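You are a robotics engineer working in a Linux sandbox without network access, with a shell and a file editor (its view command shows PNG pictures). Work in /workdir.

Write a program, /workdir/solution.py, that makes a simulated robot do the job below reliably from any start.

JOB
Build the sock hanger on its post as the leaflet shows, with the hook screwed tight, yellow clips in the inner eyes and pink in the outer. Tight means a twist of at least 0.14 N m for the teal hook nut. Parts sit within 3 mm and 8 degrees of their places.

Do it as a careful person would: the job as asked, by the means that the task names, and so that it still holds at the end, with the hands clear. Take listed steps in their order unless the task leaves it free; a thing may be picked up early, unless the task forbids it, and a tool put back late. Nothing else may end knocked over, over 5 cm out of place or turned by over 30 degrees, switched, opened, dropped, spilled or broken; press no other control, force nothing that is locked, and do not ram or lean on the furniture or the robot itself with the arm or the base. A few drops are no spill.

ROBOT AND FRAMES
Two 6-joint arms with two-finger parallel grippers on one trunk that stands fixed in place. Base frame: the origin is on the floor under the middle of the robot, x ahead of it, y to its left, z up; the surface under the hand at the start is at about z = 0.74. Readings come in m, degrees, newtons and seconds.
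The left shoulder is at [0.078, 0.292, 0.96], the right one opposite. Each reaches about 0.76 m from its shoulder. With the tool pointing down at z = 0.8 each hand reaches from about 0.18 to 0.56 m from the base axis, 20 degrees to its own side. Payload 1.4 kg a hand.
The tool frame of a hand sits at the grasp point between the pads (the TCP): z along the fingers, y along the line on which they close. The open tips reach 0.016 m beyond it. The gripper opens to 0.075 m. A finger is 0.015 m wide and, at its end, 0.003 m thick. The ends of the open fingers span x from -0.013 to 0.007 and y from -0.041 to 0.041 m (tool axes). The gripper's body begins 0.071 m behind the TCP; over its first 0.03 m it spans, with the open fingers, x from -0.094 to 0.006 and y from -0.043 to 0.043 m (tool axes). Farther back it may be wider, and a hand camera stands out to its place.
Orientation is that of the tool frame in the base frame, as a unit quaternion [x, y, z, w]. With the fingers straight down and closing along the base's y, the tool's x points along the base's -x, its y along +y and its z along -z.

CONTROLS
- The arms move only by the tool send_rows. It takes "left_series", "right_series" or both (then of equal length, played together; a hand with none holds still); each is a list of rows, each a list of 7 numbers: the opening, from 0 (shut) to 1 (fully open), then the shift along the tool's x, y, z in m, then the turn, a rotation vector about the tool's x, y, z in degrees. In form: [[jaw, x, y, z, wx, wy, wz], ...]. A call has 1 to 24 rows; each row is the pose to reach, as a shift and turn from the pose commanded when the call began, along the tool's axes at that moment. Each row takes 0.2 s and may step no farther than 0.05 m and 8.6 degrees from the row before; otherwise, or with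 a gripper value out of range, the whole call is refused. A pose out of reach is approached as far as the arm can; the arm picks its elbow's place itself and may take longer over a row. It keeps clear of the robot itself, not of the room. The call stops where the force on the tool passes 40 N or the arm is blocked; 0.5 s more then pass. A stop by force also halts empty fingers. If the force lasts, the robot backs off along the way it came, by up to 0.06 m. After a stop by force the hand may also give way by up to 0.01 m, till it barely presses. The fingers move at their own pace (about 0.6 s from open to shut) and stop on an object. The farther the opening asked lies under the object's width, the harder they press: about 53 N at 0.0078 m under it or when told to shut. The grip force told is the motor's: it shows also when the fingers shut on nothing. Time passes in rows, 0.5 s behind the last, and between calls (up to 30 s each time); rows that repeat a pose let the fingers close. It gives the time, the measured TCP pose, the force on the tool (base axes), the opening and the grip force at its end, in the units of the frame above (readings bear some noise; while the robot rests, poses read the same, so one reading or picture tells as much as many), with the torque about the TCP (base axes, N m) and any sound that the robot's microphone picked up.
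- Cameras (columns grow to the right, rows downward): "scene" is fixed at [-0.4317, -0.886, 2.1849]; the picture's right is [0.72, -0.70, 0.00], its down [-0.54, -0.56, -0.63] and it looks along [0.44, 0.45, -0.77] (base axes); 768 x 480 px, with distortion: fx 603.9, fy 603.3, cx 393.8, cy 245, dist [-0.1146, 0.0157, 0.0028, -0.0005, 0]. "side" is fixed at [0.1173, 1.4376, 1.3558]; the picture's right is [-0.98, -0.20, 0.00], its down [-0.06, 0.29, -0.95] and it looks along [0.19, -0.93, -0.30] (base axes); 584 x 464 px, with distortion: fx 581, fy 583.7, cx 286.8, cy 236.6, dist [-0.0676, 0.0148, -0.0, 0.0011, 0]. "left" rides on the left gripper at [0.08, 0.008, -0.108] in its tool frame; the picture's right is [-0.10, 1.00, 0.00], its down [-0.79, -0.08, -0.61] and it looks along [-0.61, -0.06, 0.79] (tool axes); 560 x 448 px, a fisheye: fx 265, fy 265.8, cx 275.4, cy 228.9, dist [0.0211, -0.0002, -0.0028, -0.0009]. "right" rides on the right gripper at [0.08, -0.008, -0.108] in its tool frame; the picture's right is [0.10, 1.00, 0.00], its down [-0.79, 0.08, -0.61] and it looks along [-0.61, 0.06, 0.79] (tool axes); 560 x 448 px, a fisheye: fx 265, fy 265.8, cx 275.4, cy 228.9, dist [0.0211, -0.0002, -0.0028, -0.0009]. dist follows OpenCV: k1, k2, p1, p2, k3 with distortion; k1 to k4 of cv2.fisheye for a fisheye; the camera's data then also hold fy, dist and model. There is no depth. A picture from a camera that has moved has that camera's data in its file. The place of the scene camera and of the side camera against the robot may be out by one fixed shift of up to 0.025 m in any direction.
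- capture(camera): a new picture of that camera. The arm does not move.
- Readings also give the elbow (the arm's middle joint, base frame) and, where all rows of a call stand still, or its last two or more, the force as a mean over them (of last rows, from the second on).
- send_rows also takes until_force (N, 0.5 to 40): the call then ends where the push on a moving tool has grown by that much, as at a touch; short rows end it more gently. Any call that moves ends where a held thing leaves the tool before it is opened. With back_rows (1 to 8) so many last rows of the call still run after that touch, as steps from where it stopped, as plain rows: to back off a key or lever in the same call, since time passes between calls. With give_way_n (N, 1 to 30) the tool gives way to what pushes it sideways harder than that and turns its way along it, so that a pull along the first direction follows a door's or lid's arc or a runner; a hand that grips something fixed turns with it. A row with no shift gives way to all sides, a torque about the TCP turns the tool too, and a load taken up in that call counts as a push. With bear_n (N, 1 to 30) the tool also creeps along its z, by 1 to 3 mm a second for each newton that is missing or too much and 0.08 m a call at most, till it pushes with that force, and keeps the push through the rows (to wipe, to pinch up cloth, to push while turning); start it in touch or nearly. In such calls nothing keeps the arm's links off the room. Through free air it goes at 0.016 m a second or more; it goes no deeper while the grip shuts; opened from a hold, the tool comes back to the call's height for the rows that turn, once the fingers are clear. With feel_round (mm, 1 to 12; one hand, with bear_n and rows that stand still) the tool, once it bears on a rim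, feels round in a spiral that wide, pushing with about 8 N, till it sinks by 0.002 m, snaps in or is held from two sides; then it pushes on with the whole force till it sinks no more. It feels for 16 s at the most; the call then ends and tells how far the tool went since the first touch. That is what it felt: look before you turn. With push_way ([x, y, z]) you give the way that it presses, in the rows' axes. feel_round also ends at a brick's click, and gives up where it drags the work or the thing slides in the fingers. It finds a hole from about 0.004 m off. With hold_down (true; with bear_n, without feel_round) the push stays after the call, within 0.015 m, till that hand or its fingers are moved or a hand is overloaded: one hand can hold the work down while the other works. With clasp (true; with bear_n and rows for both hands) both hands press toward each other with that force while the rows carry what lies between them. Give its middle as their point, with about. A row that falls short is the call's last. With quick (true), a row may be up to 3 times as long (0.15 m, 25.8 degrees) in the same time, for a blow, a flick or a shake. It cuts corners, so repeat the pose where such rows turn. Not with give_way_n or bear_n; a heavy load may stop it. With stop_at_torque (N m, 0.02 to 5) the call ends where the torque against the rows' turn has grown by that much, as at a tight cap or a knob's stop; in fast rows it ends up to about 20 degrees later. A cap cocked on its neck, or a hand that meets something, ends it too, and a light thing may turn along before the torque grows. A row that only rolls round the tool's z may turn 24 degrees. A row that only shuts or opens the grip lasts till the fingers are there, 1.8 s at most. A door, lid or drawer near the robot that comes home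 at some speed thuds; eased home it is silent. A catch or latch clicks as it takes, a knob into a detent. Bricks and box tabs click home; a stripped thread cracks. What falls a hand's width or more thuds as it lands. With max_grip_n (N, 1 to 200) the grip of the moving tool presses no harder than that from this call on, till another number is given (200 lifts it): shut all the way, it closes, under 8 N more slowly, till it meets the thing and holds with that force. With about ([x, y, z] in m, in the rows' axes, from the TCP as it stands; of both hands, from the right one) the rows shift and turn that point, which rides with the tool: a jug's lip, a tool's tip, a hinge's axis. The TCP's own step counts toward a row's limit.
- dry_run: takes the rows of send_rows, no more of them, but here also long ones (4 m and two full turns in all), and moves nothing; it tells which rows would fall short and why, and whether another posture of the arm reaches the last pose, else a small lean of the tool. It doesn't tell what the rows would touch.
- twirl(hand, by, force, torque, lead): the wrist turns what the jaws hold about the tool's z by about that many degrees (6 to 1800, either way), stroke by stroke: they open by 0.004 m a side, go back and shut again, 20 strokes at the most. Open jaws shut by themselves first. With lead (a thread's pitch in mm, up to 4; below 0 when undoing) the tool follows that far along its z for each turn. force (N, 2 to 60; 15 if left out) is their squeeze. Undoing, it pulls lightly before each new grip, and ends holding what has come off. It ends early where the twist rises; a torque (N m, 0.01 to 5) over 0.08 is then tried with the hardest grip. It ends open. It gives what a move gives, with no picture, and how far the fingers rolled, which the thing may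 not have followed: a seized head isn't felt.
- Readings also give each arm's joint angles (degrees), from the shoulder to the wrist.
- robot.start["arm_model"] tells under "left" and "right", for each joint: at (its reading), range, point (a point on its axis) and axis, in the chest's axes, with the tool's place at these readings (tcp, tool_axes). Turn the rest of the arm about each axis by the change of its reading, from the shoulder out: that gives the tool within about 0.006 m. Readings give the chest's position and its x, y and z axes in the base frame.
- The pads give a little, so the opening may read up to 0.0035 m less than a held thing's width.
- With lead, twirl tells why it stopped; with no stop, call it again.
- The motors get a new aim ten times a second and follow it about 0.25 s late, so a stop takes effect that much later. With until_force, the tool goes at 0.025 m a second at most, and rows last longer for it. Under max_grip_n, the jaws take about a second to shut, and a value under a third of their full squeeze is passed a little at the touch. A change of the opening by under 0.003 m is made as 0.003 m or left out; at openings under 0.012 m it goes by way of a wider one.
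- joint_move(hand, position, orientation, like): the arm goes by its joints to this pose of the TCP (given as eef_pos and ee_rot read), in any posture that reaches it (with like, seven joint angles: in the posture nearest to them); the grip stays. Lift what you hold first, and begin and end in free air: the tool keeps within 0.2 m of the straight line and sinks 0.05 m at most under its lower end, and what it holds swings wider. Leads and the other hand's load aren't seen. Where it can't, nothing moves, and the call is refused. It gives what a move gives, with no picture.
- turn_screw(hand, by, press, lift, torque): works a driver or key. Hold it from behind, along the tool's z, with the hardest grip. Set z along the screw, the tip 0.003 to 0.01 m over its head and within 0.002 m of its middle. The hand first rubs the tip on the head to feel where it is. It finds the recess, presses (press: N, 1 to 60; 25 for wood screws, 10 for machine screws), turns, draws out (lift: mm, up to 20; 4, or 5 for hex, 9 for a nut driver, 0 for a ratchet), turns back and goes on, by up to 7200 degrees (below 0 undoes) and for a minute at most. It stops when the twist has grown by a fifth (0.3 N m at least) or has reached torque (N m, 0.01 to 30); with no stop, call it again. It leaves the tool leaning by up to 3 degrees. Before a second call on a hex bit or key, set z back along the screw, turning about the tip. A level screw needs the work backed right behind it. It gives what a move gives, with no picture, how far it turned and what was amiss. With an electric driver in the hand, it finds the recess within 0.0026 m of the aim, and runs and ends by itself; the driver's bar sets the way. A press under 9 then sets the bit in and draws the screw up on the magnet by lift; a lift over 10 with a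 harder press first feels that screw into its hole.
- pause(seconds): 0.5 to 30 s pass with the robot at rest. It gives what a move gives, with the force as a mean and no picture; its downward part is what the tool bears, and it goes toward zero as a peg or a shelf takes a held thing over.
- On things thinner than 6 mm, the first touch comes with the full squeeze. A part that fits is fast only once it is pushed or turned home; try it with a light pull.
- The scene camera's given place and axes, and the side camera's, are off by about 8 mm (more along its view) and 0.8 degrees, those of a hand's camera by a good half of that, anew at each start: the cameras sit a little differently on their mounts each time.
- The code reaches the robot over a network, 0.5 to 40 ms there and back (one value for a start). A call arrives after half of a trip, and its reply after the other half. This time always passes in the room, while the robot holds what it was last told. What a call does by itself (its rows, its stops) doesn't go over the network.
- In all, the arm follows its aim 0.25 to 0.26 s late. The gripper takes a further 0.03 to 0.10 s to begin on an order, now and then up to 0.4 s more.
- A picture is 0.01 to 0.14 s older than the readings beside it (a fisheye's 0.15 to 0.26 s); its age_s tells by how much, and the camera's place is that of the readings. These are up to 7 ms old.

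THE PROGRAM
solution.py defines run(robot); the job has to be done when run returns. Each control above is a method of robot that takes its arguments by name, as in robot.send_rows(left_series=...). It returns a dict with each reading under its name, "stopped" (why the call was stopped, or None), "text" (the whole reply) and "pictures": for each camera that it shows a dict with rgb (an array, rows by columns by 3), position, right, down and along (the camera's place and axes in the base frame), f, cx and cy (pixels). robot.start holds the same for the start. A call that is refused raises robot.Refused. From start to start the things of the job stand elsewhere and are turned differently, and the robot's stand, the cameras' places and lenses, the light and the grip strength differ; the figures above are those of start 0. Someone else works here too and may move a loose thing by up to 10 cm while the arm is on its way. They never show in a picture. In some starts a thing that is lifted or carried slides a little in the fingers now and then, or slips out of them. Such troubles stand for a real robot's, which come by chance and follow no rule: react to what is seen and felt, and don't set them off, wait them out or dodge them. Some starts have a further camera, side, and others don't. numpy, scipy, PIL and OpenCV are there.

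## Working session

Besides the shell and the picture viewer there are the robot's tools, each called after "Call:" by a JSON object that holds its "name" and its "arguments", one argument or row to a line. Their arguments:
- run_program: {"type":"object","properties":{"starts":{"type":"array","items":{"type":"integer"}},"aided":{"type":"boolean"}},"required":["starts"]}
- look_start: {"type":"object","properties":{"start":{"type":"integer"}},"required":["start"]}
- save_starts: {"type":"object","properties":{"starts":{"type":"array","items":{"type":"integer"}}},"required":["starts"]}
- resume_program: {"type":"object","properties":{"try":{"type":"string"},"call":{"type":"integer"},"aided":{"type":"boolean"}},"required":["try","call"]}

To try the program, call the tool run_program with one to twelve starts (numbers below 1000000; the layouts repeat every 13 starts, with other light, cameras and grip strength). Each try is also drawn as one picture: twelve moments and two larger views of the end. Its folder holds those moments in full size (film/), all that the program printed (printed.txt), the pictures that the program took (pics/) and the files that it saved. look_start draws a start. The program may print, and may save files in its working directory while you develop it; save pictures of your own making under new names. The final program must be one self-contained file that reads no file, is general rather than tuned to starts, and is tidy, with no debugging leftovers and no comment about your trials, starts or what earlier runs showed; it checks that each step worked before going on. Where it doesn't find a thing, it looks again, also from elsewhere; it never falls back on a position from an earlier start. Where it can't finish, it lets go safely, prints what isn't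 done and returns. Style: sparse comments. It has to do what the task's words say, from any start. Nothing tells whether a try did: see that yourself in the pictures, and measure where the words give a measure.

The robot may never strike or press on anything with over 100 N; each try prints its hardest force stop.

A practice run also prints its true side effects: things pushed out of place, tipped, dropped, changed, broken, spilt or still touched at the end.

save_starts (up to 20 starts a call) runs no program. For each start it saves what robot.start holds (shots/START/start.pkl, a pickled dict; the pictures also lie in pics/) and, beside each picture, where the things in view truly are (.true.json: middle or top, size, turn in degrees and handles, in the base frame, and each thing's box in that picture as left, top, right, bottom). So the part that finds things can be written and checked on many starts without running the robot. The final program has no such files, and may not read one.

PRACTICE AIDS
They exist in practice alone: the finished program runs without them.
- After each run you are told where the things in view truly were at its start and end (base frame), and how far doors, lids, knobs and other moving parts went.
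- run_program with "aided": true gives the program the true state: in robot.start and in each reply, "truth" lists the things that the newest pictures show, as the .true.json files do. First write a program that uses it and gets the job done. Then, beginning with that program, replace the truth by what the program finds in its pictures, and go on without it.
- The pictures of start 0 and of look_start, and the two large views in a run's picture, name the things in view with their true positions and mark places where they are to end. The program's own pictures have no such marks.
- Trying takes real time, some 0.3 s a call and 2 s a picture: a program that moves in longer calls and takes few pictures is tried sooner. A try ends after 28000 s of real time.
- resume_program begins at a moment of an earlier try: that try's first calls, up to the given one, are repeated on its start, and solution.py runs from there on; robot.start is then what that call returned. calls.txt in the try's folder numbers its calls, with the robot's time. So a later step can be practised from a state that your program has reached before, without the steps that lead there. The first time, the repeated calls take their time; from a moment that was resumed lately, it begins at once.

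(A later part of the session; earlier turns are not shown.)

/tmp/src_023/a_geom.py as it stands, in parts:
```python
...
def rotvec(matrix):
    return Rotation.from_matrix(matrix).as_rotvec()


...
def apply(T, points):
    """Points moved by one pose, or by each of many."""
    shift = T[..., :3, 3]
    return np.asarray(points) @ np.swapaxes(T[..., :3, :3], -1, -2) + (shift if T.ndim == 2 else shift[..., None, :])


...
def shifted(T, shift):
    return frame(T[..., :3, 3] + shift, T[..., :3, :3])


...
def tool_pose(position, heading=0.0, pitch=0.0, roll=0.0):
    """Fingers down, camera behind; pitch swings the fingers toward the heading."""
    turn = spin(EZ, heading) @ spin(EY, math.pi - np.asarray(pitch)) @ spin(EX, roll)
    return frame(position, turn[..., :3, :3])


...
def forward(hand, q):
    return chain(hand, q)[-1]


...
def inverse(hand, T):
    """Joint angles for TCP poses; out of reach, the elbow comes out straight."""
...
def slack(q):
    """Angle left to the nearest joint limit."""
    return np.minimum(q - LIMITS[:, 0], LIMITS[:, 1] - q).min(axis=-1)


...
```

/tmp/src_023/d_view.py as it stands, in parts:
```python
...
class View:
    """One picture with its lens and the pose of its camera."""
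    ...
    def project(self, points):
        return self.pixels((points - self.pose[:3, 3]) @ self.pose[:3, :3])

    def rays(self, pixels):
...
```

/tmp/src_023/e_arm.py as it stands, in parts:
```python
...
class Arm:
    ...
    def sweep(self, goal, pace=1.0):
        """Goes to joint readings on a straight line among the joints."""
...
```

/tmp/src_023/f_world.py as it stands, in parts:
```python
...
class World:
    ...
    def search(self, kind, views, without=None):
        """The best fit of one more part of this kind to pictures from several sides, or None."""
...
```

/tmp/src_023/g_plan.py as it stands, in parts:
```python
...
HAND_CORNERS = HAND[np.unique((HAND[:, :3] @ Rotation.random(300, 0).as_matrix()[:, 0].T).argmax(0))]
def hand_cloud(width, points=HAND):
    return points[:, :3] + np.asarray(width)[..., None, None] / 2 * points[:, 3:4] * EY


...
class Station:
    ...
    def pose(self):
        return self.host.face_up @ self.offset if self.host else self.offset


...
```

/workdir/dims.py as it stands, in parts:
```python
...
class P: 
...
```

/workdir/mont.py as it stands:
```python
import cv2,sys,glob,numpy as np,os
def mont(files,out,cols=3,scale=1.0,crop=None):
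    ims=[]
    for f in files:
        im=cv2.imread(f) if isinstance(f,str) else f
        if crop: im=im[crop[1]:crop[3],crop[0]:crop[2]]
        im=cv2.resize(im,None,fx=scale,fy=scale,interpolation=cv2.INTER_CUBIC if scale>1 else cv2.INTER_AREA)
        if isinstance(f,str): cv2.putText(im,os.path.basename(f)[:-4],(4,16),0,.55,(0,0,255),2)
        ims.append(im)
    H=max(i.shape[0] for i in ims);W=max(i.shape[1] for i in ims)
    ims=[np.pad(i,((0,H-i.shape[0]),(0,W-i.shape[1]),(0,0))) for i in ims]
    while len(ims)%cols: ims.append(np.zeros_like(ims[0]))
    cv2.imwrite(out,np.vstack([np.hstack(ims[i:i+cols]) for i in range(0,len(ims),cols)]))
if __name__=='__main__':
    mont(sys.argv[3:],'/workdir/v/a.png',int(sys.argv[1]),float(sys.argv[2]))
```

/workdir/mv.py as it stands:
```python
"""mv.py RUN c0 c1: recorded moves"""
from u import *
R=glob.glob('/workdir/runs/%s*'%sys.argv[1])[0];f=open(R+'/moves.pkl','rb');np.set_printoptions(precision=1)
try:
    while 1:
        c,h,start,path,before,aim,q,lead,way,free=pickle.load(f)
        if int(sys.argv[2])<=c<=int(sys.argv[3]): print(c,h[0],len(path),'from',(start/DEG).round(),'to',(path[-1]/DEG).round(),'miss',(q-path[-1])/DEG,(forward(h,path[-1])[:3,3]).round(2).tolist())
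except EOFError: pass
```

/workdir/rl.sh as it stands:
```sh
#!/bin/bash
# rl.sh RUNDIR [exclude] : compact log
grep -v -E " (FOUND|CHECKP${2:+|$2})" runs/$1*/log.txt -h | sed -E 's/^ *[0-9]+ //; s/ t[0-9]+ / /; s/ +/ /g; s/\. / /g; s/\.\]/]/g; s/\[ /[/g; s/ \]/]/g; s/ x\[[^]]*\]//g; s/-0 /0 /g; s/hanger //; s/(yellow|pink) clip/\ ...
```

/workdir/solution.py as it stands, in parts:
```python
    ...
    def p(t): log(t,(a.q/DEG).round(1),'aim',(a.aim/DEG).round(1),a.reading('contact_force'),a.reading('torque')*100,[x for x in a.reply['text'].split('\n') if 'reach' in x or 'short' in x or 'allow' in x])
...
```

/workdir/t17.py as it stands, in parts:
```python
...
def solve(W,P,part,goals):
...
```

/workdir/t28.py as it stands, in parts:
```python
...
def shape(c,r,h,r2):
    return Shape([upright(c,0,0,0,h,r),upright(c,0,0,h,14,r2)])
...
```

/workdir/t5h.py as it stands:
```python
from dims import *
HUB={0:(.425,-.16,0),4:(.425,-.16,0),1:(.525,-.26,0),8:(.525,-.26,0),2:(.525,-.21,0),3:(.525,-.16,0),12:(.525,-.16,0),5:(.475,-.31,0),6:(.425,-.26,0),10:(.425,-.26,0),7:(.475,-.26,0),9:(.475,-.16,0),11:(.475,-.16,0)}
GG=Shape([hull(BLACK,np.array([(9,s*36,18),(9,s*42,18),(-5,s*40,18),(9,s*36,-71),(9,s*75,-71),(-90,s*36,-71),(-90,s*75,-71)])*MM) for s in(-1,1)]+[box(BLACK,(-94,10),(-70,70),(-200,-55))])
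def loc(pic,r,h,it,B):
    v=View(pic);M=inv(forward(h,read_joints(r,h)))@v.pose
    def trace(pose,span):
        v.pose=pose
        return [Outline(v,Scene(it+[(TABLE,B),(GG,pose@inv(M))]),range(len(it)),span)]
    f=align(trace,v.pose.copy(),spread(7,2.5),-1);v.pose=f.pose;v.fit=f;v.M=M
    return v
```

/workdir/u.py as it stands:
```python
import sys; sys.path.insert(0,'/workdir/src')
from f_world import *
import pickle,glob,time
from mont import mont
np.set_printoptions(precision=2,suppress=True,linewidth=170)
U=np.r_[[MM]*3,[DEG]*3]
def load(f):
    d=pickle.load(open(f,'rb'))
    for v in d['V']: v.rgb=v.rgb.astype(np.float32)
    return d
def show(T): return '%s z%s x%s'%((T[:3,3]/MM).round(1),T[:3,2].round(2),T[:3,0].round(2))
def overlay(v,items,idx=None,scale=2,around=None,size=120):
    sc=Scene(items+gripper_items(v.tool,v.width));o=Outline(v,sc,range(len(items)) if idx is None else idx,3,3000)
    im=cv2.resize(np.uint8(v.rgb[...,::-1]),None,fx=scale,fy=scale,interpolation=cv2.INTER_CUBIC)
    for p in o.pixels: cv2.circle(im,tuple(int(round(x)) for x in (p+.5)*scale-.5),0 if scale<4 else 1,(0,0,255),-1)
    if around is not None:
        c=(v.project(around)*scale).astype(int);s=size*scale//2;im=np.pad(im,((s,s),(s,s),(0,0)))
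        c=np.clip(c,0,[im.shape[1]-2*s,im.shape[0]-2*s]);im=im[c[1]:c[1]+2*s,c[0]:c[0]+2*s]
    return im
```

View /workdir/v/a.png

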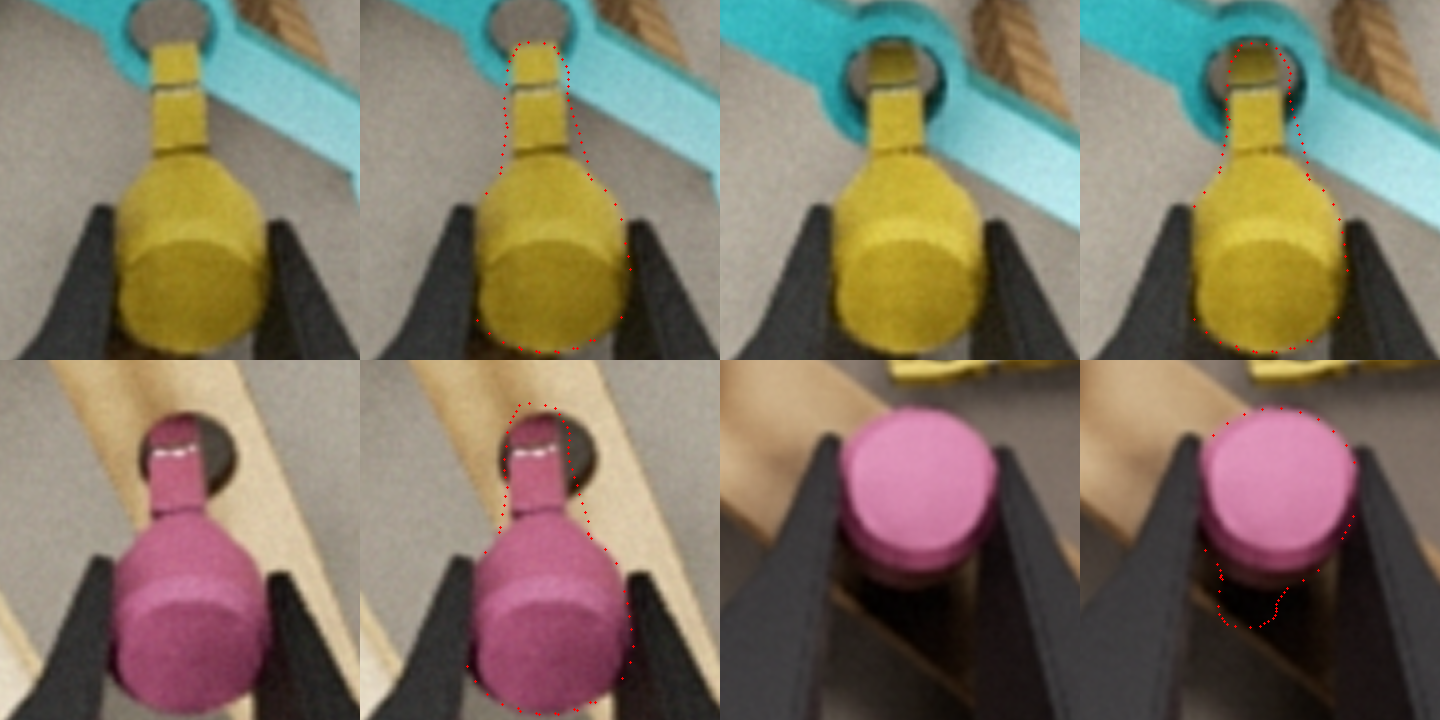

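```bash
cd /workdir; for s in 4 9 7; do ./rl.sh 023_start$s "twist|board|look" | grep -B2 SLID | grep " cf " | cut -d' ' -f1,4,5 | paste - - ; done; ./rl.sh 023_start7 "twist|board" | awk '{c=substr($1,2)+0} c>=493 && c<=553' | grep -v -E "look|cf arm" | cut -c1-125 | awk 'NR<=12 || /STEP|MISH|seat|line|c55[0-9]/'; echo; ./rl.sh 023_start7 "twist|board" | awk '{c=substr($1,2)+0} c>=690 && c<=763' | grep -E "STEP|MISH|seat|line|grip|TRUTH"| cut -c1-125
```

```text
c189 0.76 22	c189 0.95 19
c278 0.69 42	c278 0.91 53
c55 0.74 31	c55 0.88 15
c65 0.68 13	c65 0.94 17
c68 0.67 14	c68 0.94 17
c70 0.70 16	c70 0.83 15
c92 0.74 20	c92 0.87 27
c460 0.69 35	c460 0.89 40
c730 0.74 29	c730 0.94 31
c504 cf yellow 0.17 6 abs 0.81 [-3.4 -2.3 -5.6 -0.3 -0.9 1]
c518 cf yellow 0.33 52 abs 0.22 [-5.1 3.6 -6.9 1.8 0.8 1.2]
c525 STEP yellow [-133.4 20.6 760.1] z[-0.64 0.76 0.1] right at [-141 29 770] tilt 14 head 130 c17.3 [-95 -205 817] z[0 0 1]
c528 cf yellow 0.80 70 abs 0.00 [0 0.3 0 0.2 0.2 -0.1]
c530 cf yellow 0.75 69 abs 0.00 [0.1 0 0.2 0.1 0.1 -0.1]
c532 grip 20.4 of 21.2 miss [-1.2 1 0.5]
c534 cf yellow 0.53 44 abs 0.00 [0.1 0 -0.1 -0.2 -0.2 -0.2]
c534 cf yellow 0.52 42 abs 0.01 [-0.1 0 -0.5 -1.1 -0.9 -0.4]
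c534 TRUTH [-118 4 787] yaw 131 tilt 84 m-t [-0.5 -0.7 -0.2]
c539 cf yellow 0.54 46 abs 0.03 [0.2 0.2 -0.2 -0.1 -0.3 0]
c539 cf yellow 0.58 49 abs 0.02 [0 0.2 -0.3 -0.9 0.2 -0]
c539 TRUTH [-95 -207 868] yaw 25 tilt 1 m-t [1.6 0.4 -0]
c541 line 60 [-0.2 -0.3 -1.2] [0.1 -0.2]
c543 line 46 [-0.8 0.8 -1.3] [0.6 0.7]
c545 line 10 [0.6 0.7 -0.7] [-0.4 -0.7]
c548 line 10 [-0.3 0.3 -0.8] [-0.3 0.2]
c550 cf yellow 0.56 34 abs 0.04 [0.5 0.3 -0.2 0.9 -0.4 0]
c550 cf yellow 0.54 30 abs 0.05 [1.9 1.2 0.2 -1.2 3.7 -0]
c550 TRUTH [-96 -205 794] yaw 25 tilt 1 m-t [1.6 0.4 0]
c550 seat [0.4 0.1 0 0.8 -0.6 0.1] [-0.2 -0.1 1.2]
c553 cf yellow 0.42 29 abs 0.08 [0.6 0.4 -0.4 0.3 -0.5 0]
c553 MISHAP the yellow is not where it was

c692 TRUTH [-95 -95 804] yaw 33 tilt 0 m-t [0.8 -0.6 0]
c692 STEP pink [-95 -258.9 816.9] z[0 0 1] right at [-93 -259 834] tilt 0 head 0 c8.8 [-96 95.9 826.2] z[-0.02 -0.02 1]
c698 grip 20.6 of 21.2 miss [0.4 -0.6 0.4]
c700 TRUTH [-96 -259 864] yaw -90 tilt 0 m-t [1.8 0 0.1]
c703 TRUTH [-96 93 875] yaw -150 tilt 2 m-t [-0.1 0.5 0.6]
c705 TRUTH [-96 96 865] yaw -150 tilt 2 m-t [-0.2 0.1 -0.1]
c705 line 60 [-1.8 -0.4 -0.3] [0.4 0.5]
c707 TRUTH [-95 96 850] yaw -150 tilt 2 m-t [0.2 0.5 0.9]
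c707 line 46 [-0.2 0.4 -0.2] [0.2 0]
c709 TRUTH [-94 96 815] yaw -151 tilt 1 m-t [-0.3 0.3 0.3]
c709 line 10 [0 0.4 0.3] [-0.1 0.6]
c711 TRUTH [-94 97 803] yaw -150 tilt 2 m-t [0.1 -0.4 0]
c711 seat [0.2 0.5 0.5 0.4 -0.4 -0.1] [0.4 0 2.7]
c714 TRUTH [-95 96 804] yaw -151 tilt 0 m-t [-0.1 0.2 0.9]
c714 STEP pink [15.1 -313.3 816.7] z[0 0 1] right at [16 -311 834] tilt 0 head 76 c20.2 [-95 -205 817] z[0 0 1]
c721 grip 20.4 of 21.2 miss [-0.1 0.9 0.6]
c723 TRUTH [13 -313 865] yaw -90 tilt 0 m-t [2.2 0.5 0.1]
c726 TRUTH [-95 -205 866] yaw 74 tilt 1 m-t [0.3 -0.2 0.1]
c728 TRUTH [-96 -205 855] yaw 74 tilt 1 m-t [0.4 -0.3 0.5]
c728 line 60 [-0.8 -0.4 -1] [0 0.4]
c730 TRUTH [-97 -204 840] yaw 74 tilt 1 m-t [-1 -3.6 2]
c730 line 46 [-4.6 -6.6 -0.1] [-10 4]
c731 MISHAP the pink did not go in
c753 STEP pink [-38.1 -129.7 759.5] z[-0.8 -0.58 0.11] right at [-43 -133 770] tilt 3 head 36 c15.6 [-80.4 194.3 759.2] z[-0.
c760 grip 20.6 of 21.2 miss [-0.2 0.8 -0.4]
c762 TRUTH [-20 -115 785] yaw -160 tilt 84 m-t [0.6 0.5 -1.4]
c762 MISHAP no clear way for the hand
```

```bash
cd /workdir; ./rl.sh 023_start4 "twist|board|look" | awk '{c=substr($1,2)+0} c>=30 && c<=150' | grep -E "STEP|MISH|seat|grip|c13[0-9]|c14[0-9]"| cut -c1-125; ./rl.sh 023_start4 "twist|board|look" | awk '{c=substr($1,2)+0} c>=150' | grep -E "STEP|MISH|c73[0-5]"| cut -c1-125; echo; ./rl.sh 023_start9 "twist|board" | awk '{c=substr($1,2)+0} c>=236 && c<=247' | cut -c1-125
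```

```text
c87 STEP yellow [39 -262.8 813.9] z[0.22 -0.01 0.98] right at [36 -264 830] tilt 38 head 8 c19.9 [-125 -129.2 759.2] z[0 0.99
c94 grip 20.2 of 21.2 miss [1.6 -0.2 -0.7]
c106 seat [-0.2 -0.6 0.2 0.3 -0.1 -0] [-0.7 0.6 2.8]
c109 STEP yellow [-123.5 -129.8 759.8] z[0.02 0.99 0.11] right at [-123 -117 769] tilt 23 head 89 c11.1 [15 -313 817] z[0 0 1
c116 grip 20.2 of 21.2 miss [0.7 2.1 0.3]
c131 cf yellow 0.00 0 abs 0.00 [0 0 0 0 0 -0]
c131 cf yellow 0.00 0 abs 0.00 [0 0 0 0 0 -0]
c131 TRUTH [14 -313 811] yaw -108 tilt 2 m-t [1 -0.3 -3.9]
c131 line 10 [-0.4 -0.4 0.6] [0.2 -1.8]
c133 cf yellow 0.00 0 abs 0.00 [0 0 0 0 0 0]
c133 cf yellow 0.00 0 abs 0.00 [0 0 0 0 0 0]
c133 TRUTH [14 -312 797] yaw -108 tilt 0 m-t [0.4 -0.4 -4.3]
c133 seat [-0.6 0.5 -1.3 0.3 -0.1 -0.2] [-1.8 0.7 0.9]
c136 cf yellow 0.00 0 abs 0.26 [0 0 0 0 0 0]
c136 MISHAP the yellow is not where it was
c143 cf yellow 1.00 85 abs 0.00 [-0.8 0.2 -0.3 0 0 0]
c143 STEP pink [60.3 -184.6 759.6] z[0.63 0.77 0.12] right at [64 -176 770] tilt 15 head 49 c20.7 [-125 -64.2 759.2] z[0 0.99
c147 cf pink 0.10 2 abs 0.25 [-3.2 1.2 -0.2 0.1 -0.4 2.1]
c147 MISHAP the pink is not where it was
c161 STEP pink [58.6 -291.9 759.2] z[0.3 0.95 0.11] right at [62 -280 768] tilt 23 head 73 c12.5 [-95 -259 817] z[0 0 1]
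c192 STEP pink [25.2 -208.6 759.6] z[-0.87 -0.49 0.11] right at [52 -193 769] tilt 6 head 29 c21.5 [-125 -20.8 759.2] z[0 -0.
c207 MISHAP the hand was stopped: None
c222 STEP pink [-4.1 -98.7 759.8] z[-0.84 0.54 0.11] right at [-9 -96 771] tilt 4 head -33 c16.7 [-125 -64.2 759.2] z[0 0.99 
c241 STEP pink [-125.6 -64.9 760.7] z[0.01 0.99 0.12] right at [-125 -54 771] tilt 13 head 90 c9.5 [15 -205 817] z[0 0 1]
c266 STEP pink [-43.7 -257.6 760.2] z[0.99 -0.04 0.09] right at [-38 -254 771] tilt 37 head -12 c9.0 None
c287 STEP pink [-103.9 -8.8 760.1] z[0.46 -0.89 0.06] right at [-101 -14 771] tilt 7 head 117 c16.0 [-130.4 -65.7 759.2] z[-0
c307 STEP pink [-130.3 -64.8 759.9] z[-0.51 0.86 0.11] right at [-137 -54 769] tilt 24 head 121 c8.9 [15 -259 817] z[0 0 1]
c359 STEP arm [-134.9 199.3 758.7] z[0 -0.01 1] right at [-108 199 771] tilt 20 head 0 c6.2 [14.2 14.2 817] z[0 0 1]
c380 STEP arm [-134.9 256.4 758.7] z[0 -0.01 1] right at [-108 256 771] tilt 20 head 0 c6.2 [14.2 -14.2 817] z[0 0 1]
c400 STEP arm [-134.9 313.5 758.4] z[0 0 1] right at [-108 313 770] tilt 20 head 0 c6.8 [-14.2 14.2 817] z[0 0 1]
c422 STEP arm [-134.9 370.3 758.8] z[0 0 1] left at [-54 370 771] tilt 0 head 0 c14.8 [-135 313 759] z[0 0 1]
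c442 STEP arm [-136.6 313.4 759.3] z[0.01 0 1] right at [-111 313 777] tilt 0 head 180 c8.9 [-14.2 -14.2 817] z[0 0 1]
c469 STEP clamp disc [65.1 235.2 756.7] z[-0.01 0 1] right at [63 232 773] tilt 30 head 62 c7.8 [0 0 827] z[0 0 1]
c493 STEP hook nut [104.2 271.6 766.4] z[0.95 0.15 -0.28] left at [112 274 774] tilt 16 head 11 c14.9 [-75.6 336.4 765.5] z[0
c511 STEP hook nut [-77.3 338.6 766] z[-0.01 -0.99 -0.17] left at [-77 325 770] tilt 30 head -90 c7.6 [0 0 841.4] z[0 0 1]
c650 STEP yellow [-95.1 -312.7 817.2] z[0 0 1] right at [-94 -314 834] tilt 0 head -51 c8.6 [-50.5 56.1 826.8] z[0 -0.01 1]
c678 STEP yellow [-95.1 -204.9 817.2] z[-0.01 0 1] right at [-93 -205 834] tilt 0 head -2 c8.6 [-55.1 -51.3 827.1] z[0.02 -0.
c702 STEP yellow [14.2 -312.8 816.7] z[0 0 1] right at [15 -311 834] tilt 0 head 75 c8.9 [51 -54.9 826.8] z[-0.03 -0.04 1]
c728 STEP yellow [15.1 -367.4 816.7] z[0 0 1] right at [15 -365 834] tilt 0 head 83 c9.3 [54.6 51.1 827] z[-0.01 0.01 1]
c731 cf yellow 1.00 30 abs 0.00 [0.5 0.2 0.5 -0.1 0 0]
c733 cf yellow 0.88 28 abs 0.00 [-0.1 -0.1 -0.2 0 -0.4 0]
c735 grip 29.2 of 21.2 miss [-0.5 0.2 2.4]
c735 MISHAP the yellow was not caught
c746 STEP yellow [15.6 -367.2 816.7] z[0 0.01 1] right at [9 -372 829] tilt 70 head 38 c11.3 [53.5 52.3 827.2] z[0.02 -0.02 1
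c782 STEP pink [-96.2 -259.2 817.5] z[-0.01 0.01 1] right at [-95 -260 835] tilt 1 head -35 c8.5 [-94.3 98.5 826] z[-0.01 -0.
c807 STEP pink [15.5 -259.4 817.2] z[0 0 1] right at [16 -257 834] tilt 0 head 85 c8.6 [-97.3 -94.1 825.9] z[0.03 -0.04 1]
c829 STEP pink [14.5 -205.7 816.9] z[-0.01 0 1] right at [16 -206 834] tilt 1 head -5 c9.3 [94.1 -96.5 826.7] z[0.01 0.02 1]
c869 STEP pink [-95.2 -367 816.8] z[0 0 1] right at [-103 -371 829] tilt 70 head 26 c11.1 [97.7 94 826.7] z[0.02 -0.02 1]

c236 look r 0.92 229 span 9 [-0.2 0 -0.1 0 0 -0]
c236 cf arm 0.96 50 abs 0.00 [-0.9 0.4 -1.2 0.4 1.4 -0.3]
c236 TRUTH [-56 56 834] yaw 136 tilt 2 m-t [-1.2 0.8 -0.4]
c236 line 9 [-0.5 0.2 0] [0 0.1]
c238 look r 0.92 222 span 9 [-0.2 0.1 0.3 0 0 -0]
c238 cf arm 0.92 46 abs 0.00 [-1.1 0.3 -1.6 0.6 1.8 -0.5]
c238 TRUTH [-57 56 823] yaw 136 tilt 2 m-t [-0.4 1 -0.5]
c238 seat [-0.9 0.3 0.1 0.2 0.3 -0.1] [0.2 -0.1 0.5]
c241 look r 0.90 256 span 9 [-0.3 0 -0.1 0 0 -0]
c241 cf arm 0.96 108 abs 0.00 [-1.5 0.6 -3.1 0.4 0.8 0]
c241 TRUTH [-57 56 822] yaw 135 tilt 0 m-t [-1.1 1.2 -2.2]
c241 STEP arm [-15.7 14.8 813.9] z[0.01 -0.01 1] right at [-37 36 826] tilt 9 head 135 c5.3 [-14.2 14.2 817] z[0 0 1]
c243 look r 0.94 237 span 9 [-0.5 0.3 -0.5 0 0 0]
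c243 cf arm 0.96 85 abs 0.00 [-0.5 0.2 -1.8 0.3 0.2 -0]
c245 look r 0.94 219 span 9 [-0.3 0.4 -0.2 0.1 0 -0]
c245 cf arm 0.94 78 abs 0.00 [-0.2 0.1 -0.4 1 0 -0.2]
c247 grip 23.8 of 14.0 miss [0.6 -0.2 1.6]
c247 MISHAP the arm was not caught
```

```bash
cd /workdir; ./rl.sh 023_start9 "twist|board" | awk '{c=substr($1,2)+0} c>=598 && c<=730' | grep -v -E "cf yellow|look|TRUTH" | cut -c1-125; python3 mv.py 023_start9 636 650; grep -A14 -E "^--- (643|645) " runs/023_start9/replies.txt | grep -E "eef|force|joint ang|stopped|elbow" | cut -c1-200
```

```text
c598 STEP yellow [15.1 -367.4 816.9] z[0.01 0 1] right at [9 -373 829] tilt 70 head 41 c11.5 [55 51.7 826.5] z[-0.01 0.03 1]
c606 grip 19.9 of 21.2 miss [0.8 -1.2 -1.8]
c615 cf arm 0.98 90 abs 0.85 [0.1 0.3 0.2 2.2 1.5 0.3]
c615 MISHAP the arm is not where it was
c622 line 60 [-1.2 -2.5 -3.7] [-0.5 0.2]
c625 line 60 [0.2 -2.4 1] [-0.4 -0.2]
c628 line 60 [-2.1 -0.1 -1.8] [0.1 0.3]
c630 line 46 [2 -1.1 0.4] [0.3 -0.9]
c632 line 10 [-1.4 0.3 -2.2] [-0.4 1]
c635 line 10 [-0.6 -0.5 2.1] [0.6 0.7]
c637 seat [2.7 0.9 -1.1 1.4 -1.4 0] [0.4 -0.7 0.4]
c643 STOPPED stopped in row 6 (right hand): the arm was blocked; the commanded pose is now the measured one
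c645 STOPPED stopped in row 5 (right hand): the arm was blocked (forearm on something outside); the commanded pose is now the
c647 STOPPED stopped in row 5 (right hand): the arm was blocked; the commanded pose is now the measured one
c652 cf arm 0.00 0 abs 0.00 [0 0 0 0 0 0]
c659 STEP yellow [16 -367.3 816.9] z[-0.01 -0.02 1] right at [10 -374 829] tilt 71 head 45 c14.6 [55 51.7 826.5] z[-0.01 0.03
c666 BOARD MOVED [0 0 -2] 0.0
c667 grip 19.9 of 21.2 miss [1.9 2.4 1.3]
c668 BOARD MOVED [0 0 2] 0.0
c676 cf arm 0.98 86 abs 0.86 [0.5 -0.9 -0.4 2.4 1.6 1.5]
c676 MISHAP the arm is not where it was
c700 cf arm 0.93 229 abs 0.00 [-0.5 0 -0.5 0.6 0.2 1.2]
c705 STEP yellow [-131.3 -63.7 760.2] z[0.07 0.99 0.1] right at [-131 -52 770] tilt 14 head 86 c8.6 [53.7 52.4 826.3] z[-0.01
c713 grip 20.3 of 21.2 miss [1.1 2.7 1.6]
c723 cf arm 1.00 89 abs 0.03 [-0.2 -0.1 0.5 2.1 1.9 -0.1]
c723 line 60 [0.9 -1.5 -0.5] [-1.9 -1]
c725 cf arm 0.92 85 abs 0.65 [0 -0.1 -0.1 0.1 0 0]
c725 MISHAP the arm is not where it was
636 r 4 from [-45.  55.  71.  57. -70. -92.] to [-45.  57.  72.  53. -70. -92.] miss [-0.   0.2 -0.2  0.  -0.5 -0. ] [0.49, -0.53, 0.83]
639 r 4 from [-45.  57.  72.  54. -71. -92.] to [ -49.   59.   65.   68.  -70. -103.] miss [-0.1 -0.6  0.6 -0.7  0.1  0.4] [0.47, -0.55, 0.84]
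641 r 4 from [ -49.   59.   66.   67.  -70. -102.] to [ -53.   62.   58.   81.  -69. -112.] miss [-0.2 -0.1 -0.1  0.1  0.1  0.1] [0.45, -0.57, 0.85]
642 r 5 from [ -53.   62.   58.   82.  -69. -112.] to [ -53.   58.   47.   86.  -69. -112.] miss [ 0.1  0.6 -0.8  0.6  0.1 -0.2] [0.46, -0.6, 0.93]
649 r 3 from [-40.  54.  55.  76. -35. -93.] to [-40.  54.  50.  82. -35. -93.] miss [ 0.5  0.4  1.8  2.5 -0.  -0.1] [0.46, -0.55, 0.88]
left_eef_pos: [0.2434, 0.517, 1.0291]
left_contact_force: [0.0, 0.4, 0.6]
left_grip_force: 0.0
left_joint angles: [-49.8, 4.0, 0.0, 88.3, 77.6, 90.1, 0.4]
left_elbow: [0.085, 0.3291, 1.2231]
right_eef_pos: [0.4795, -0.5383, 0.8894]
right_contact_force: [-3.6, 2.6, 0.1]
left_eef_pos: [0.244, 0.5169, 1.0289]
left_contact_force: [-1.9, -0.5, -1.4]
left_grip_force: 0.0
left_joint angles: [-49.7, 4.0, 0.0, 88.3, 77.6, 90.1, 0.4]
left_elbow: [0.085, 0.3291, 1.2231]
right_eef_pos: [0.4542, -0.5625, 0.8614]
right_contact_force: [1.4, -0.7, -1.0]
```

```bash
cd /workdir; python3 vc.py 023_start9 0.75 ft 615 725 241 >/dev/null; cp v/a.png v/b.png; python3 vc.py 023_start4 0.75 fyk 136 147 733 > /dev/null; python3 -c "
import cv2,numpy as np
cv2.imwrite('v/a.png',np.vstack([cv2.imread('v/b.png'),cv2.imread('v/a.png')]))"; for c in 642 643 645 647; do grep -A24 -E "^--- $c " runs/023_start9/replies.txt | grep -E "right_joint|right_elbow" | head -2| tr '\n' ' '; echo; done
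```

```text
right_joint angles: [-52.7, 58.3, 0.0, 46.1, 86.6, 20.7, -112.3] right_elbow: [0.208, -0.4949, 1.0991] 
right_joint angles: [-42.7, 56.7, 0.0, 49.3, 83.0, 36.1, -102.6] right_elbow: [0.2371, -0.4629, 1.105] 
right_joint angles: [-43.1, 55.2, 0.0, 53.6, 77.5, 48.5, -95.2] right_elbow: [0.2331, -0.4623, 1.111] 
right_joint angles: [-40.1, 54.5, 0.0, 54.2, 75.6, 55.4, -93.4] right_elbow: [0.24, -0.451, 1.113] 
```

View /workdir/v/a.png

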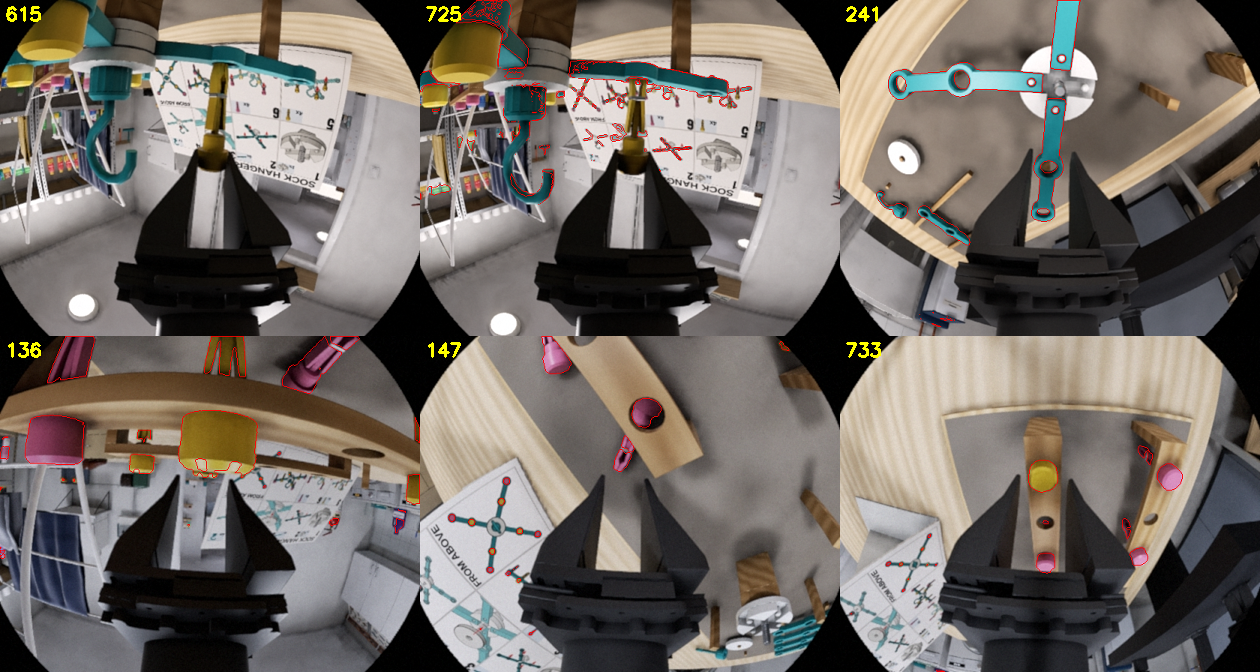

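```bash
cd /workdir; ls shots/9/pics shots/4/pics; python3 -c "
import cv2,numpy as np,pickle,json,glob
from mont import mont
ims=[]
for n in (9,4,0,5,1,3):
    s=pickle.load(open(f'shots/{n}/start.pkl','rb'));p=s['pictures'];print(n,list(p))
    im=p['scene']['rgb'][:260,380:768,::-1];im=cv2.resize(np.ascontiguousarray(im),None,fx=1.2,fy=1.2);cv2.putText(im,str(n),(5,20),0,.7,(0,0,255),2);ims.append(im)
mont(ims,'v/a.png',3,1)
"
```

```text
shots/4/pics:
000_left.json
000_left.png
000_left.true.json
000_right.json
000_right.png
000_right.true.json
000_scene.json
000_scene.png
000_scene.true.json
000_side.json
000_side.png
000_side.true.json

shots/9/pics:
000_left.json
000_left.png
000_left.true.json
000_right.json
000_right.png
000_right.true.json
000_scene.json
000_scene.png
000_scene.true.json
000_side.json
000_side.png
000_side.true.json
9 ['scene', 'right', 'left', 'side']
4 ['scene', 'right', 'left', 'side']
0 ['scene', 'right', 'left', 'side']
5 ['scene', 'right', 'left', 'side']
1 ['scene', 'right', 'left', 'side']
3 ['scene', 'right', 'left', 'side']
```

View /workdir/v/a.png

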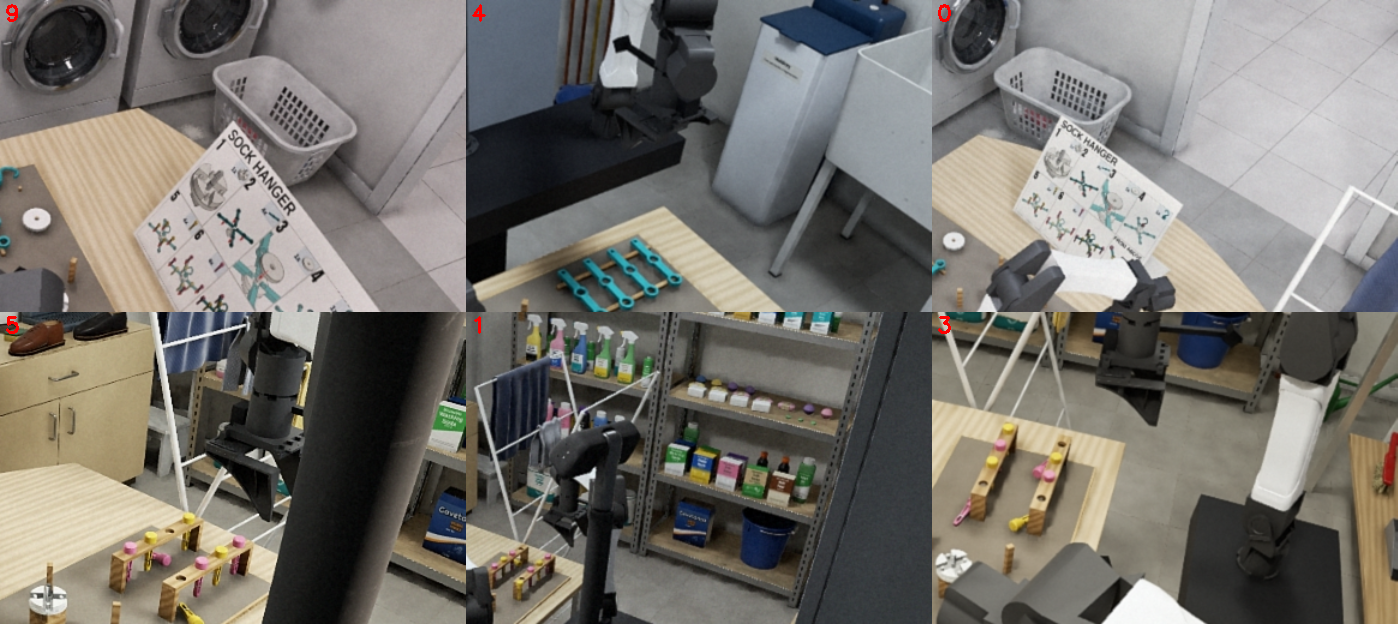

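```bash
cd /workdir; ls runs/023_start9/film; python3 -c "
import cv2,numpy as np,pickle,json,glob
from mont import mont
ims=[]
for n in (9,4,0):
    s=pickle.load(open(f'shots/{n}/start.pkl','rb'));p=s['pictures']
    im=p['side']['rgb'][:,:,::-1];im=cv2.resize(np.ascontiguousarray(im),(470,374));cv2.putText(im,str(n),(5,20),0,.7,(0,0,255),2);ims.append(im);print(n,np.round(p['side']['position'],2),np.round(p['scene']['position'],2))
for n in (9,0):
    s=pickle.load(open(f'shots/{n}/start.pkl','rb'));p=s['pictures']
    im=p['scene']['rgb'][:,165:,::-1];im=cv2.resize(np.ascontiguousarray(im),(470,374));cv2.putText(im,str(n),(5,20),0,.7,(0,0,255),2);ims.append(im)
import vc
v=vc.load('/workdir/runs/023_start9',652);ims.append(cv2.resize(np.uint8(v.rgb[...,::-1]),(470,374)))
mont(ims,'v/a.png',3,1)
"; grep -l duster shots/*/pics/*.true.json | head -20
```

```text
00_0s.png
01_38s.png
02_116s.png
03_161s.png
04_253s.png
05_351s.png
06_539s.png
07_743s.png
08_915s.png
09_1076s.png
10_1325s.png
11_1498s.png
9 [ 0.1  -1.26  1.32] [ 0.25 -0.65  1.64]
4 [-0.88 -1.04  1.5 ] [ 0.93 -0.51  1.61]
0 [0.12 1.44 1.36] [-0.43 -0.89  2.18]
```

View /workdir/v/a.png

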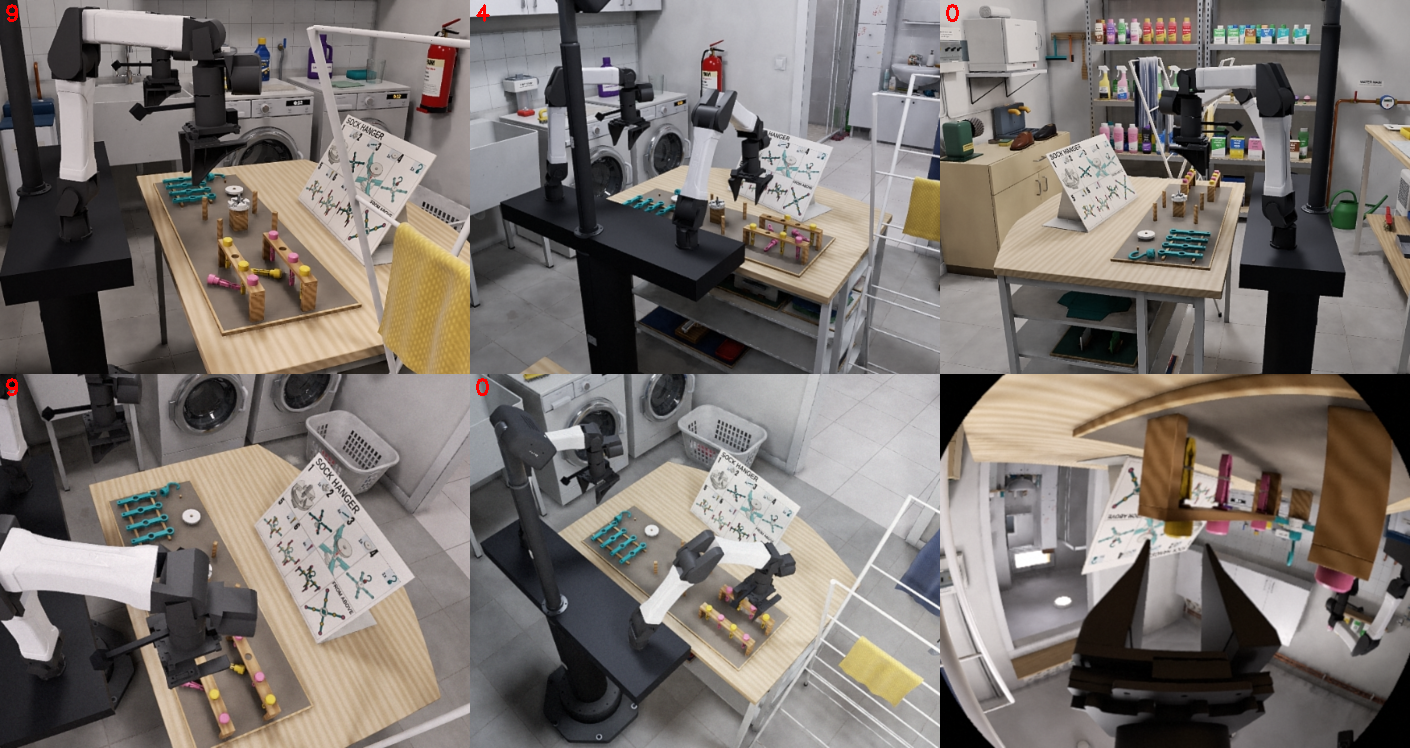

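```bash
cd /workdir; cat > t45.py <<'E'
from u import *
from t5h import HUB as HUBS
def V(n,c):
    v=View(pickle.load(open(f'shots/{n}/start.pkl','rb'))['pictures'][c]);v.pose=shifted(v.pose,-np.array(HUBS[n]));return v
def tri(*obs):
    A=np.zeros((3,3));b=np.zeros(3);L=[]
    for v,p in obs:
        d=v.rays(np.array(p,float));P=np.eye(3)-np.outer(d,d);A+=P;b+=P@v.pose[:3,3];L.append((P,v.pose[:3,3]))
    x=np.linalg.solve(A,b);return x/MM,[round(np.linalg.norm(P@(x-o))/MM) for P,o in L]
s9,s4,c0,s0=V(9,'side'),V(4,'side'),V(0,'scene'),V(0,'side')
f=lambda v,x,y:(x*v.rgb.shape[1]/470,y*v.rgb.shape[0]/374)
g=lambda x,y:(165+x*603/470,y*480/374)
print('near top',tri((s9,f(s9,313,31)),(s4,f(s4,875-470,94)),(c0,g(828-470,619-374))))
print('near low',tri((s9,f(s9,385,335)),(s4,f(s4,869-470,320))))
# the wing's near side rail: rays from two views meet its plane
for z in (.8,.9,1.,1.1,1.2,1.3):
    print(z,[(v.project(np.array([x,y,z]))).round().tolist() for v in (s9,) for x,y in ((-.1,-.6),)])
ims=[]
for v in (s9,s4,c0,s0):
    ims.append(cv2.resize(np.uint8(v.rgb[...,::-1]),(700,round(700*v.rgb.shape[0]/v.rgb.shape[1]))))
print([v.rgb.shape for v in (s9,s4,c0,s0)])
E
python3 t45.py
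```

```text
near top (array([-136.69, -592.61, 1287.55]), [21, 22, 22])
near low (array([  44.7 , -576.57,  667.69]), [116, 116])
0.8 [[375.0, 456.0]]
0.9 [[380.0, 390.0]]
1.0 [[386.0, 315.0]]
1.1 [[393.0, 230.0]]
1.2 [[399.0, 134.0]]
1.3 [[407.0, 25.0]]
[(464, 584, 3), (464, 584, 3), (480, 768, 3), (464, 584, 3)]
```

```bash
cd /workdir; cat > solution.py <<'E'
import sys; sys.path.insert(0,'/workdir/src')
from j_build import *
def run(robot):
    a=Arm(robot,'right');l=Arm(robot,'left');l.sweep(PARKED['left']);a.sweep(np.radians([0,20,100,50,0,0]))
    rng=np.random.default_rng(1);out=[]
    while len(out)<220:
        y,z=rng.uniform(-.62,.1),rng.uniform(.76,1.0)
        T=tool_pose(np.array([[x,y,z] for x in np.linspace(.40,.17,24)]),rng.uniform(-2,2),rng.uniform(-.3,1.3),rng.normal(0,.25))
        ok=np.cumprod(slack(inverse('right',T))>1*DEG).sum()
        if ok<8: continue
        T=T[:ok];P=inv(forward('right',a.aim))@T
        try: r=robot.dry_run(right_series=np.column_stack([np.full(ok,.5),P[:,:3,3],rotvec(P[:,:3,:3])/DEG]).tolist())
        except robot.Refused as e: log(e);continue
        out.append((T,r['text']))
    pickle.dump(out,open('dry.pkl','wb'))
E
```

```text
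(no output)
```

Call:
{"name": "run_program", "arguments": {
  "starts": [3],
  "aided": true
}}

```text
start 3: the program ran to its end; ended at 8 s after 222 calls; force stops 0; side effects: none; picture: runs/025_start3/film.png
truly, at the start (base frame, m): teal hanger arm middle [0.45, 0.21, 0.764], turned 0.0 degrees; yellow sock clip middle [0.451, -0.363, 0.757], turned 149.0 degrees; pink sock clip middle [0.43, -0.419, 0.794], turned -90.0 degrees; teal hanger arm middle [0.45, 0.153, 0.764], turned 0.0 degrees; yellow sock clip middle [0.43, -0.473, 0.794], turned -90.0 degrees; pink sock clip middle [0.455, -0.523, 0.757], turned 167.0 degrees; teal hanger arm middle [0.45, 0.096, 0.764], turned 0.0 degrees; yellow sock clip middle [0.54, -0.419, 0.794], turned -90.0 degrees; pink sock clip middle [0.564, -0.342, 0.757], turned -15.0 degrees; teal hanger arm middle [0.45, 0.039, 0.764], turned 0.0 degrees; yellow sock clip middle [0.54, -0.527, 0.794], turned -90.0 degrees; pink sock clip middle [0.54, -0.473, 0.794], turned -90.0 degrees; white clamp disc middle [0.59, 0.075, 0.761], turned -90.0 degrees; teal hook nut middle [0.628, 0.169, 0.759], turned -55.0 degrees; hanger hub middle [0.525, -0.16, 0.82], turned -90.0 degrees; brown work board middle [0.505, -0.16, 0.778], turned -90.0 degrees
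truly, at the end (base frame, m): teal hanger arm middle [0.45, 0.21, 0.764], turned 0.0 degrees; yellow sock clip middle [0.451, -0.363, 0.757], turned 149.0 degrees; pink sock clip middle [0.43, -0.419, 0.794], turned -90.0 degrees; teal hanger arm middle [0.45, 0.153, 0.764], turned 0.0 degrees; yellow sock clip middle [0.43, -0.473, 0.794], turned -90.0 degrees; pink sock clip middle [0.455, -0.523, 0.757], turned 167.0 degrees; teal hanger arm middle [0.45, 0.096, 0.764], turned 0.0 degrees; yellow sock clip middle [0.54, -0.419, 0.794], turned -90.0 degrees; pink sock clip middle [0.564, -0.342, 0.757], turned -15.0 degrees; teal hanger arm middle [0.45, 0.039, 0.764], turned 0.0 degrees; yellow sock clip middle [0.54, -0.527, 0.794], turned -90.0 degrees; pink sock clip middle [0.54, -0.473, 0.794], turned -90.0 degrees; white clamp disc middle [0.59, 0.075, 0.761], turned -90.0 degrees; teal hook nut middle [0.628, 0.169, 0.759], turned -55.0 degrees; hanger hub middle [0.525, -0.16, 0.82], turned -90.0 degrees; brown work board middle [0.505, -0.16, 0.778], turned -90.0 degrees
```

```bash
cd /workdir; python3 -c "
import pickle,re,collections
o=pickle.load(open('runs/025_start3/dry.pkl','rb'))
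c=collections.Counter(re.sub(r'[0-9.]+','N',t)[:150] for T,t in o)
for k,v in c.most_common(8): print(v,k)
print([t for T,t in o if 'body' in t][0][:600])
"
```

```text
122 every row is in reach
16 right hand would fall short: row N, N, N, N, N (row N: the arm would meet the robot's body; short by N m and N degrees; no clear posture reaches the l
13 right hand would fall short: row N, N, N, N (row N: the arm would meet the robot's body; short by N m and N degrees; no clear posture reaches the last
12 right hand would fall short: row N (row N: the arm would meet the robot's body; short by N m and N degrees; no clear posture reaches the last pose fro
11 right hand would fall short: row N, N, N (row N: the arm would meet the robot's body; short by N m and N degrees; no clear posture reaches the last po
11 right hand would fall short: row N, N (row N: the arm would meet the robot's body; short by N m and N degrees; no clear posture reaches the last pose 
9 right hand would fall short: row N, N, N, N, N, N, N (row N: the arm would meet the robot's body; short by N m and N degrees; no clear posture reaches
6 right hand would fall short: row N, N, N, N, N, N (row N: the arm would meet the robot's body; short by N m and N degrees; no clear posture reaches th
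right hand would fall short: row 19, 20, 21, 22, 23, 24 (row 19: the arm would meet the robot's body; short by 0.006 m and 0.0 degrees; no clear posture reaches the last pose from here; it does with the tool turned by [-12.0, 4.0, -8.0] degrees about the base axes)
```

```bash
cd /workdir; cat > t46.py <<'E'
from u import *
from g_plan import *
import re
o=pickle.load(open('runs/025_start3/dry.pkl','rb'))
good,bad=[],[]
for T,t in o:
    m=re.search(r'row (\d+): the arm would meet',t)
    if m:
        k=int(m[1])-1;bad.append(T[k]);good+=list(T[max(k-2,0):k])
    else: good.append(T[-1])
good,bad=np.array(good),np.array(bad);print(len(good),len(bad))
pts=hand_cloud(.0375,HAND_CORNERS)
G,B=apply(good,hand_cloud(.0375)),apply(bad,hand_cloud(.0375))
def dist(P,x1,z0,z1,y0,r):
    d=np.stack([P[...,0]-x1,np.maximum(z0-P[...,2],P[...,2]-z1),y0-P[...,1]],-1)
    box=np.linalg.norm(np.maximum(d,0),axis=-1)+np.minimum(d.max(-1),0)
    return np.minimum(box,np.hypot(P[...,0]-.06,P[...,1]+.3)-r).min(-1)
res=[]
for x1 in np.arange(.10,.2,.01):
  for z0 in (.78,.81,.84):
    for z1 in (.87,.89,.91,.93):
      for y0 in (-.40,-.44,-.48,-.52):
        for r in (0.02,.05,.07):
          g,b=dist(G[:,::3],x1,z0,z1,y0,r),dist(B[:,::3],x1,z0,z1,y0,r);thr=np.percentile(b,97)
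          res.append(((g<thr).sum(),round(x1,2),z0,z1,y0,r,round(thr,3)))
for r in sorted(res)[:8]: print(r)
g,b=dist(G,*sorted(res)[0][1:6]),dist(B,*sorted(res)[0][1:6]);print(np.sort(b)[::-1][:12]/MM,np.percentile(b,[5,25,50,75])/MM,np.sort(g)[:10]/MM)
for i in np.argsort(-b)[:8]: print(b[i]/MM,(bad[i][:3,3]/MM).round(),(inverse('right',bad[i])/DEG).round())
E
python3 t46.py
```

```text
318 98
(np.int64(166), np.float64(0.18), 0.84, 0.87, -0.44, 0.07, np.float64(0.004))
(np.int64(169), np.float64(0.18), 0.81, 0.87, -0.44, 0.07, np.float64(0.003))
(np.int64(173), np.float64(0.18), 0.78, 0.87, -0.44, 0.07, np.float64(0.003))
(np.int64(178), np.float64(0.18), 0.84, 0.87, -0.48, 0.07, np.float64(0.004))
(np.int64(181), np.float64(0.18), 0.81, 0.87, -0.48, 0.07, np.float64(0.003))
(np.int64(182), np.float64(0.16), 0.81, 0.87, -0.44, 0.05, np.float64(0.022))
(np.int64(183), np.float64(0.16), 0.78, 0.87, -0.44, 0.05, np.float64(0.022))
(np.int64(184), np.float64(0.16), 0.84, 0.87, -0.44, 0.05, np.float64(0.023))
[ 3.28  2.88  2.63  1.34  1.32  0.57  0.34  0.28 -0.36 -0.58 -0.81 -1.63] [-46.68 -14.82 -12.48  -5.67] [-66.68 -65.22 -63.38 -63.27 -60.44 -57.92 -53.11 -53.08 -51.64 -50.77]
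3.275781344594115 [230.  24. 825.] [ 66.  18. 123.  17.  -3. -43.]
2.879115773151891 [ 170. -339.  931.] [ 12. -28. 139.  73.  10. -47.]
2.6335812571971484 [ 220. -374.  769.] [ 14.  23. 152.  29.  53. 114.]
1.3410361151854098 [ 230. -318.  824.] [-10. -22. 159.  35.  11.  98.]
1.3243529333418358 [ 200. -139.  801.] [ 31.  17. 135.  44. -37. -90.]
0.5737730222135085 [200.  21. 779.] [ 58.  37. 105.  36. -24. -25.]
0.34228001556382837 [ 210. -217.  836.] [ 25. -13. 149.  43. -18. -85.]
0.2778007489776524 [ 170. -281.  937.] [ 20. -32. 136.  75.  -6. -57.]
```

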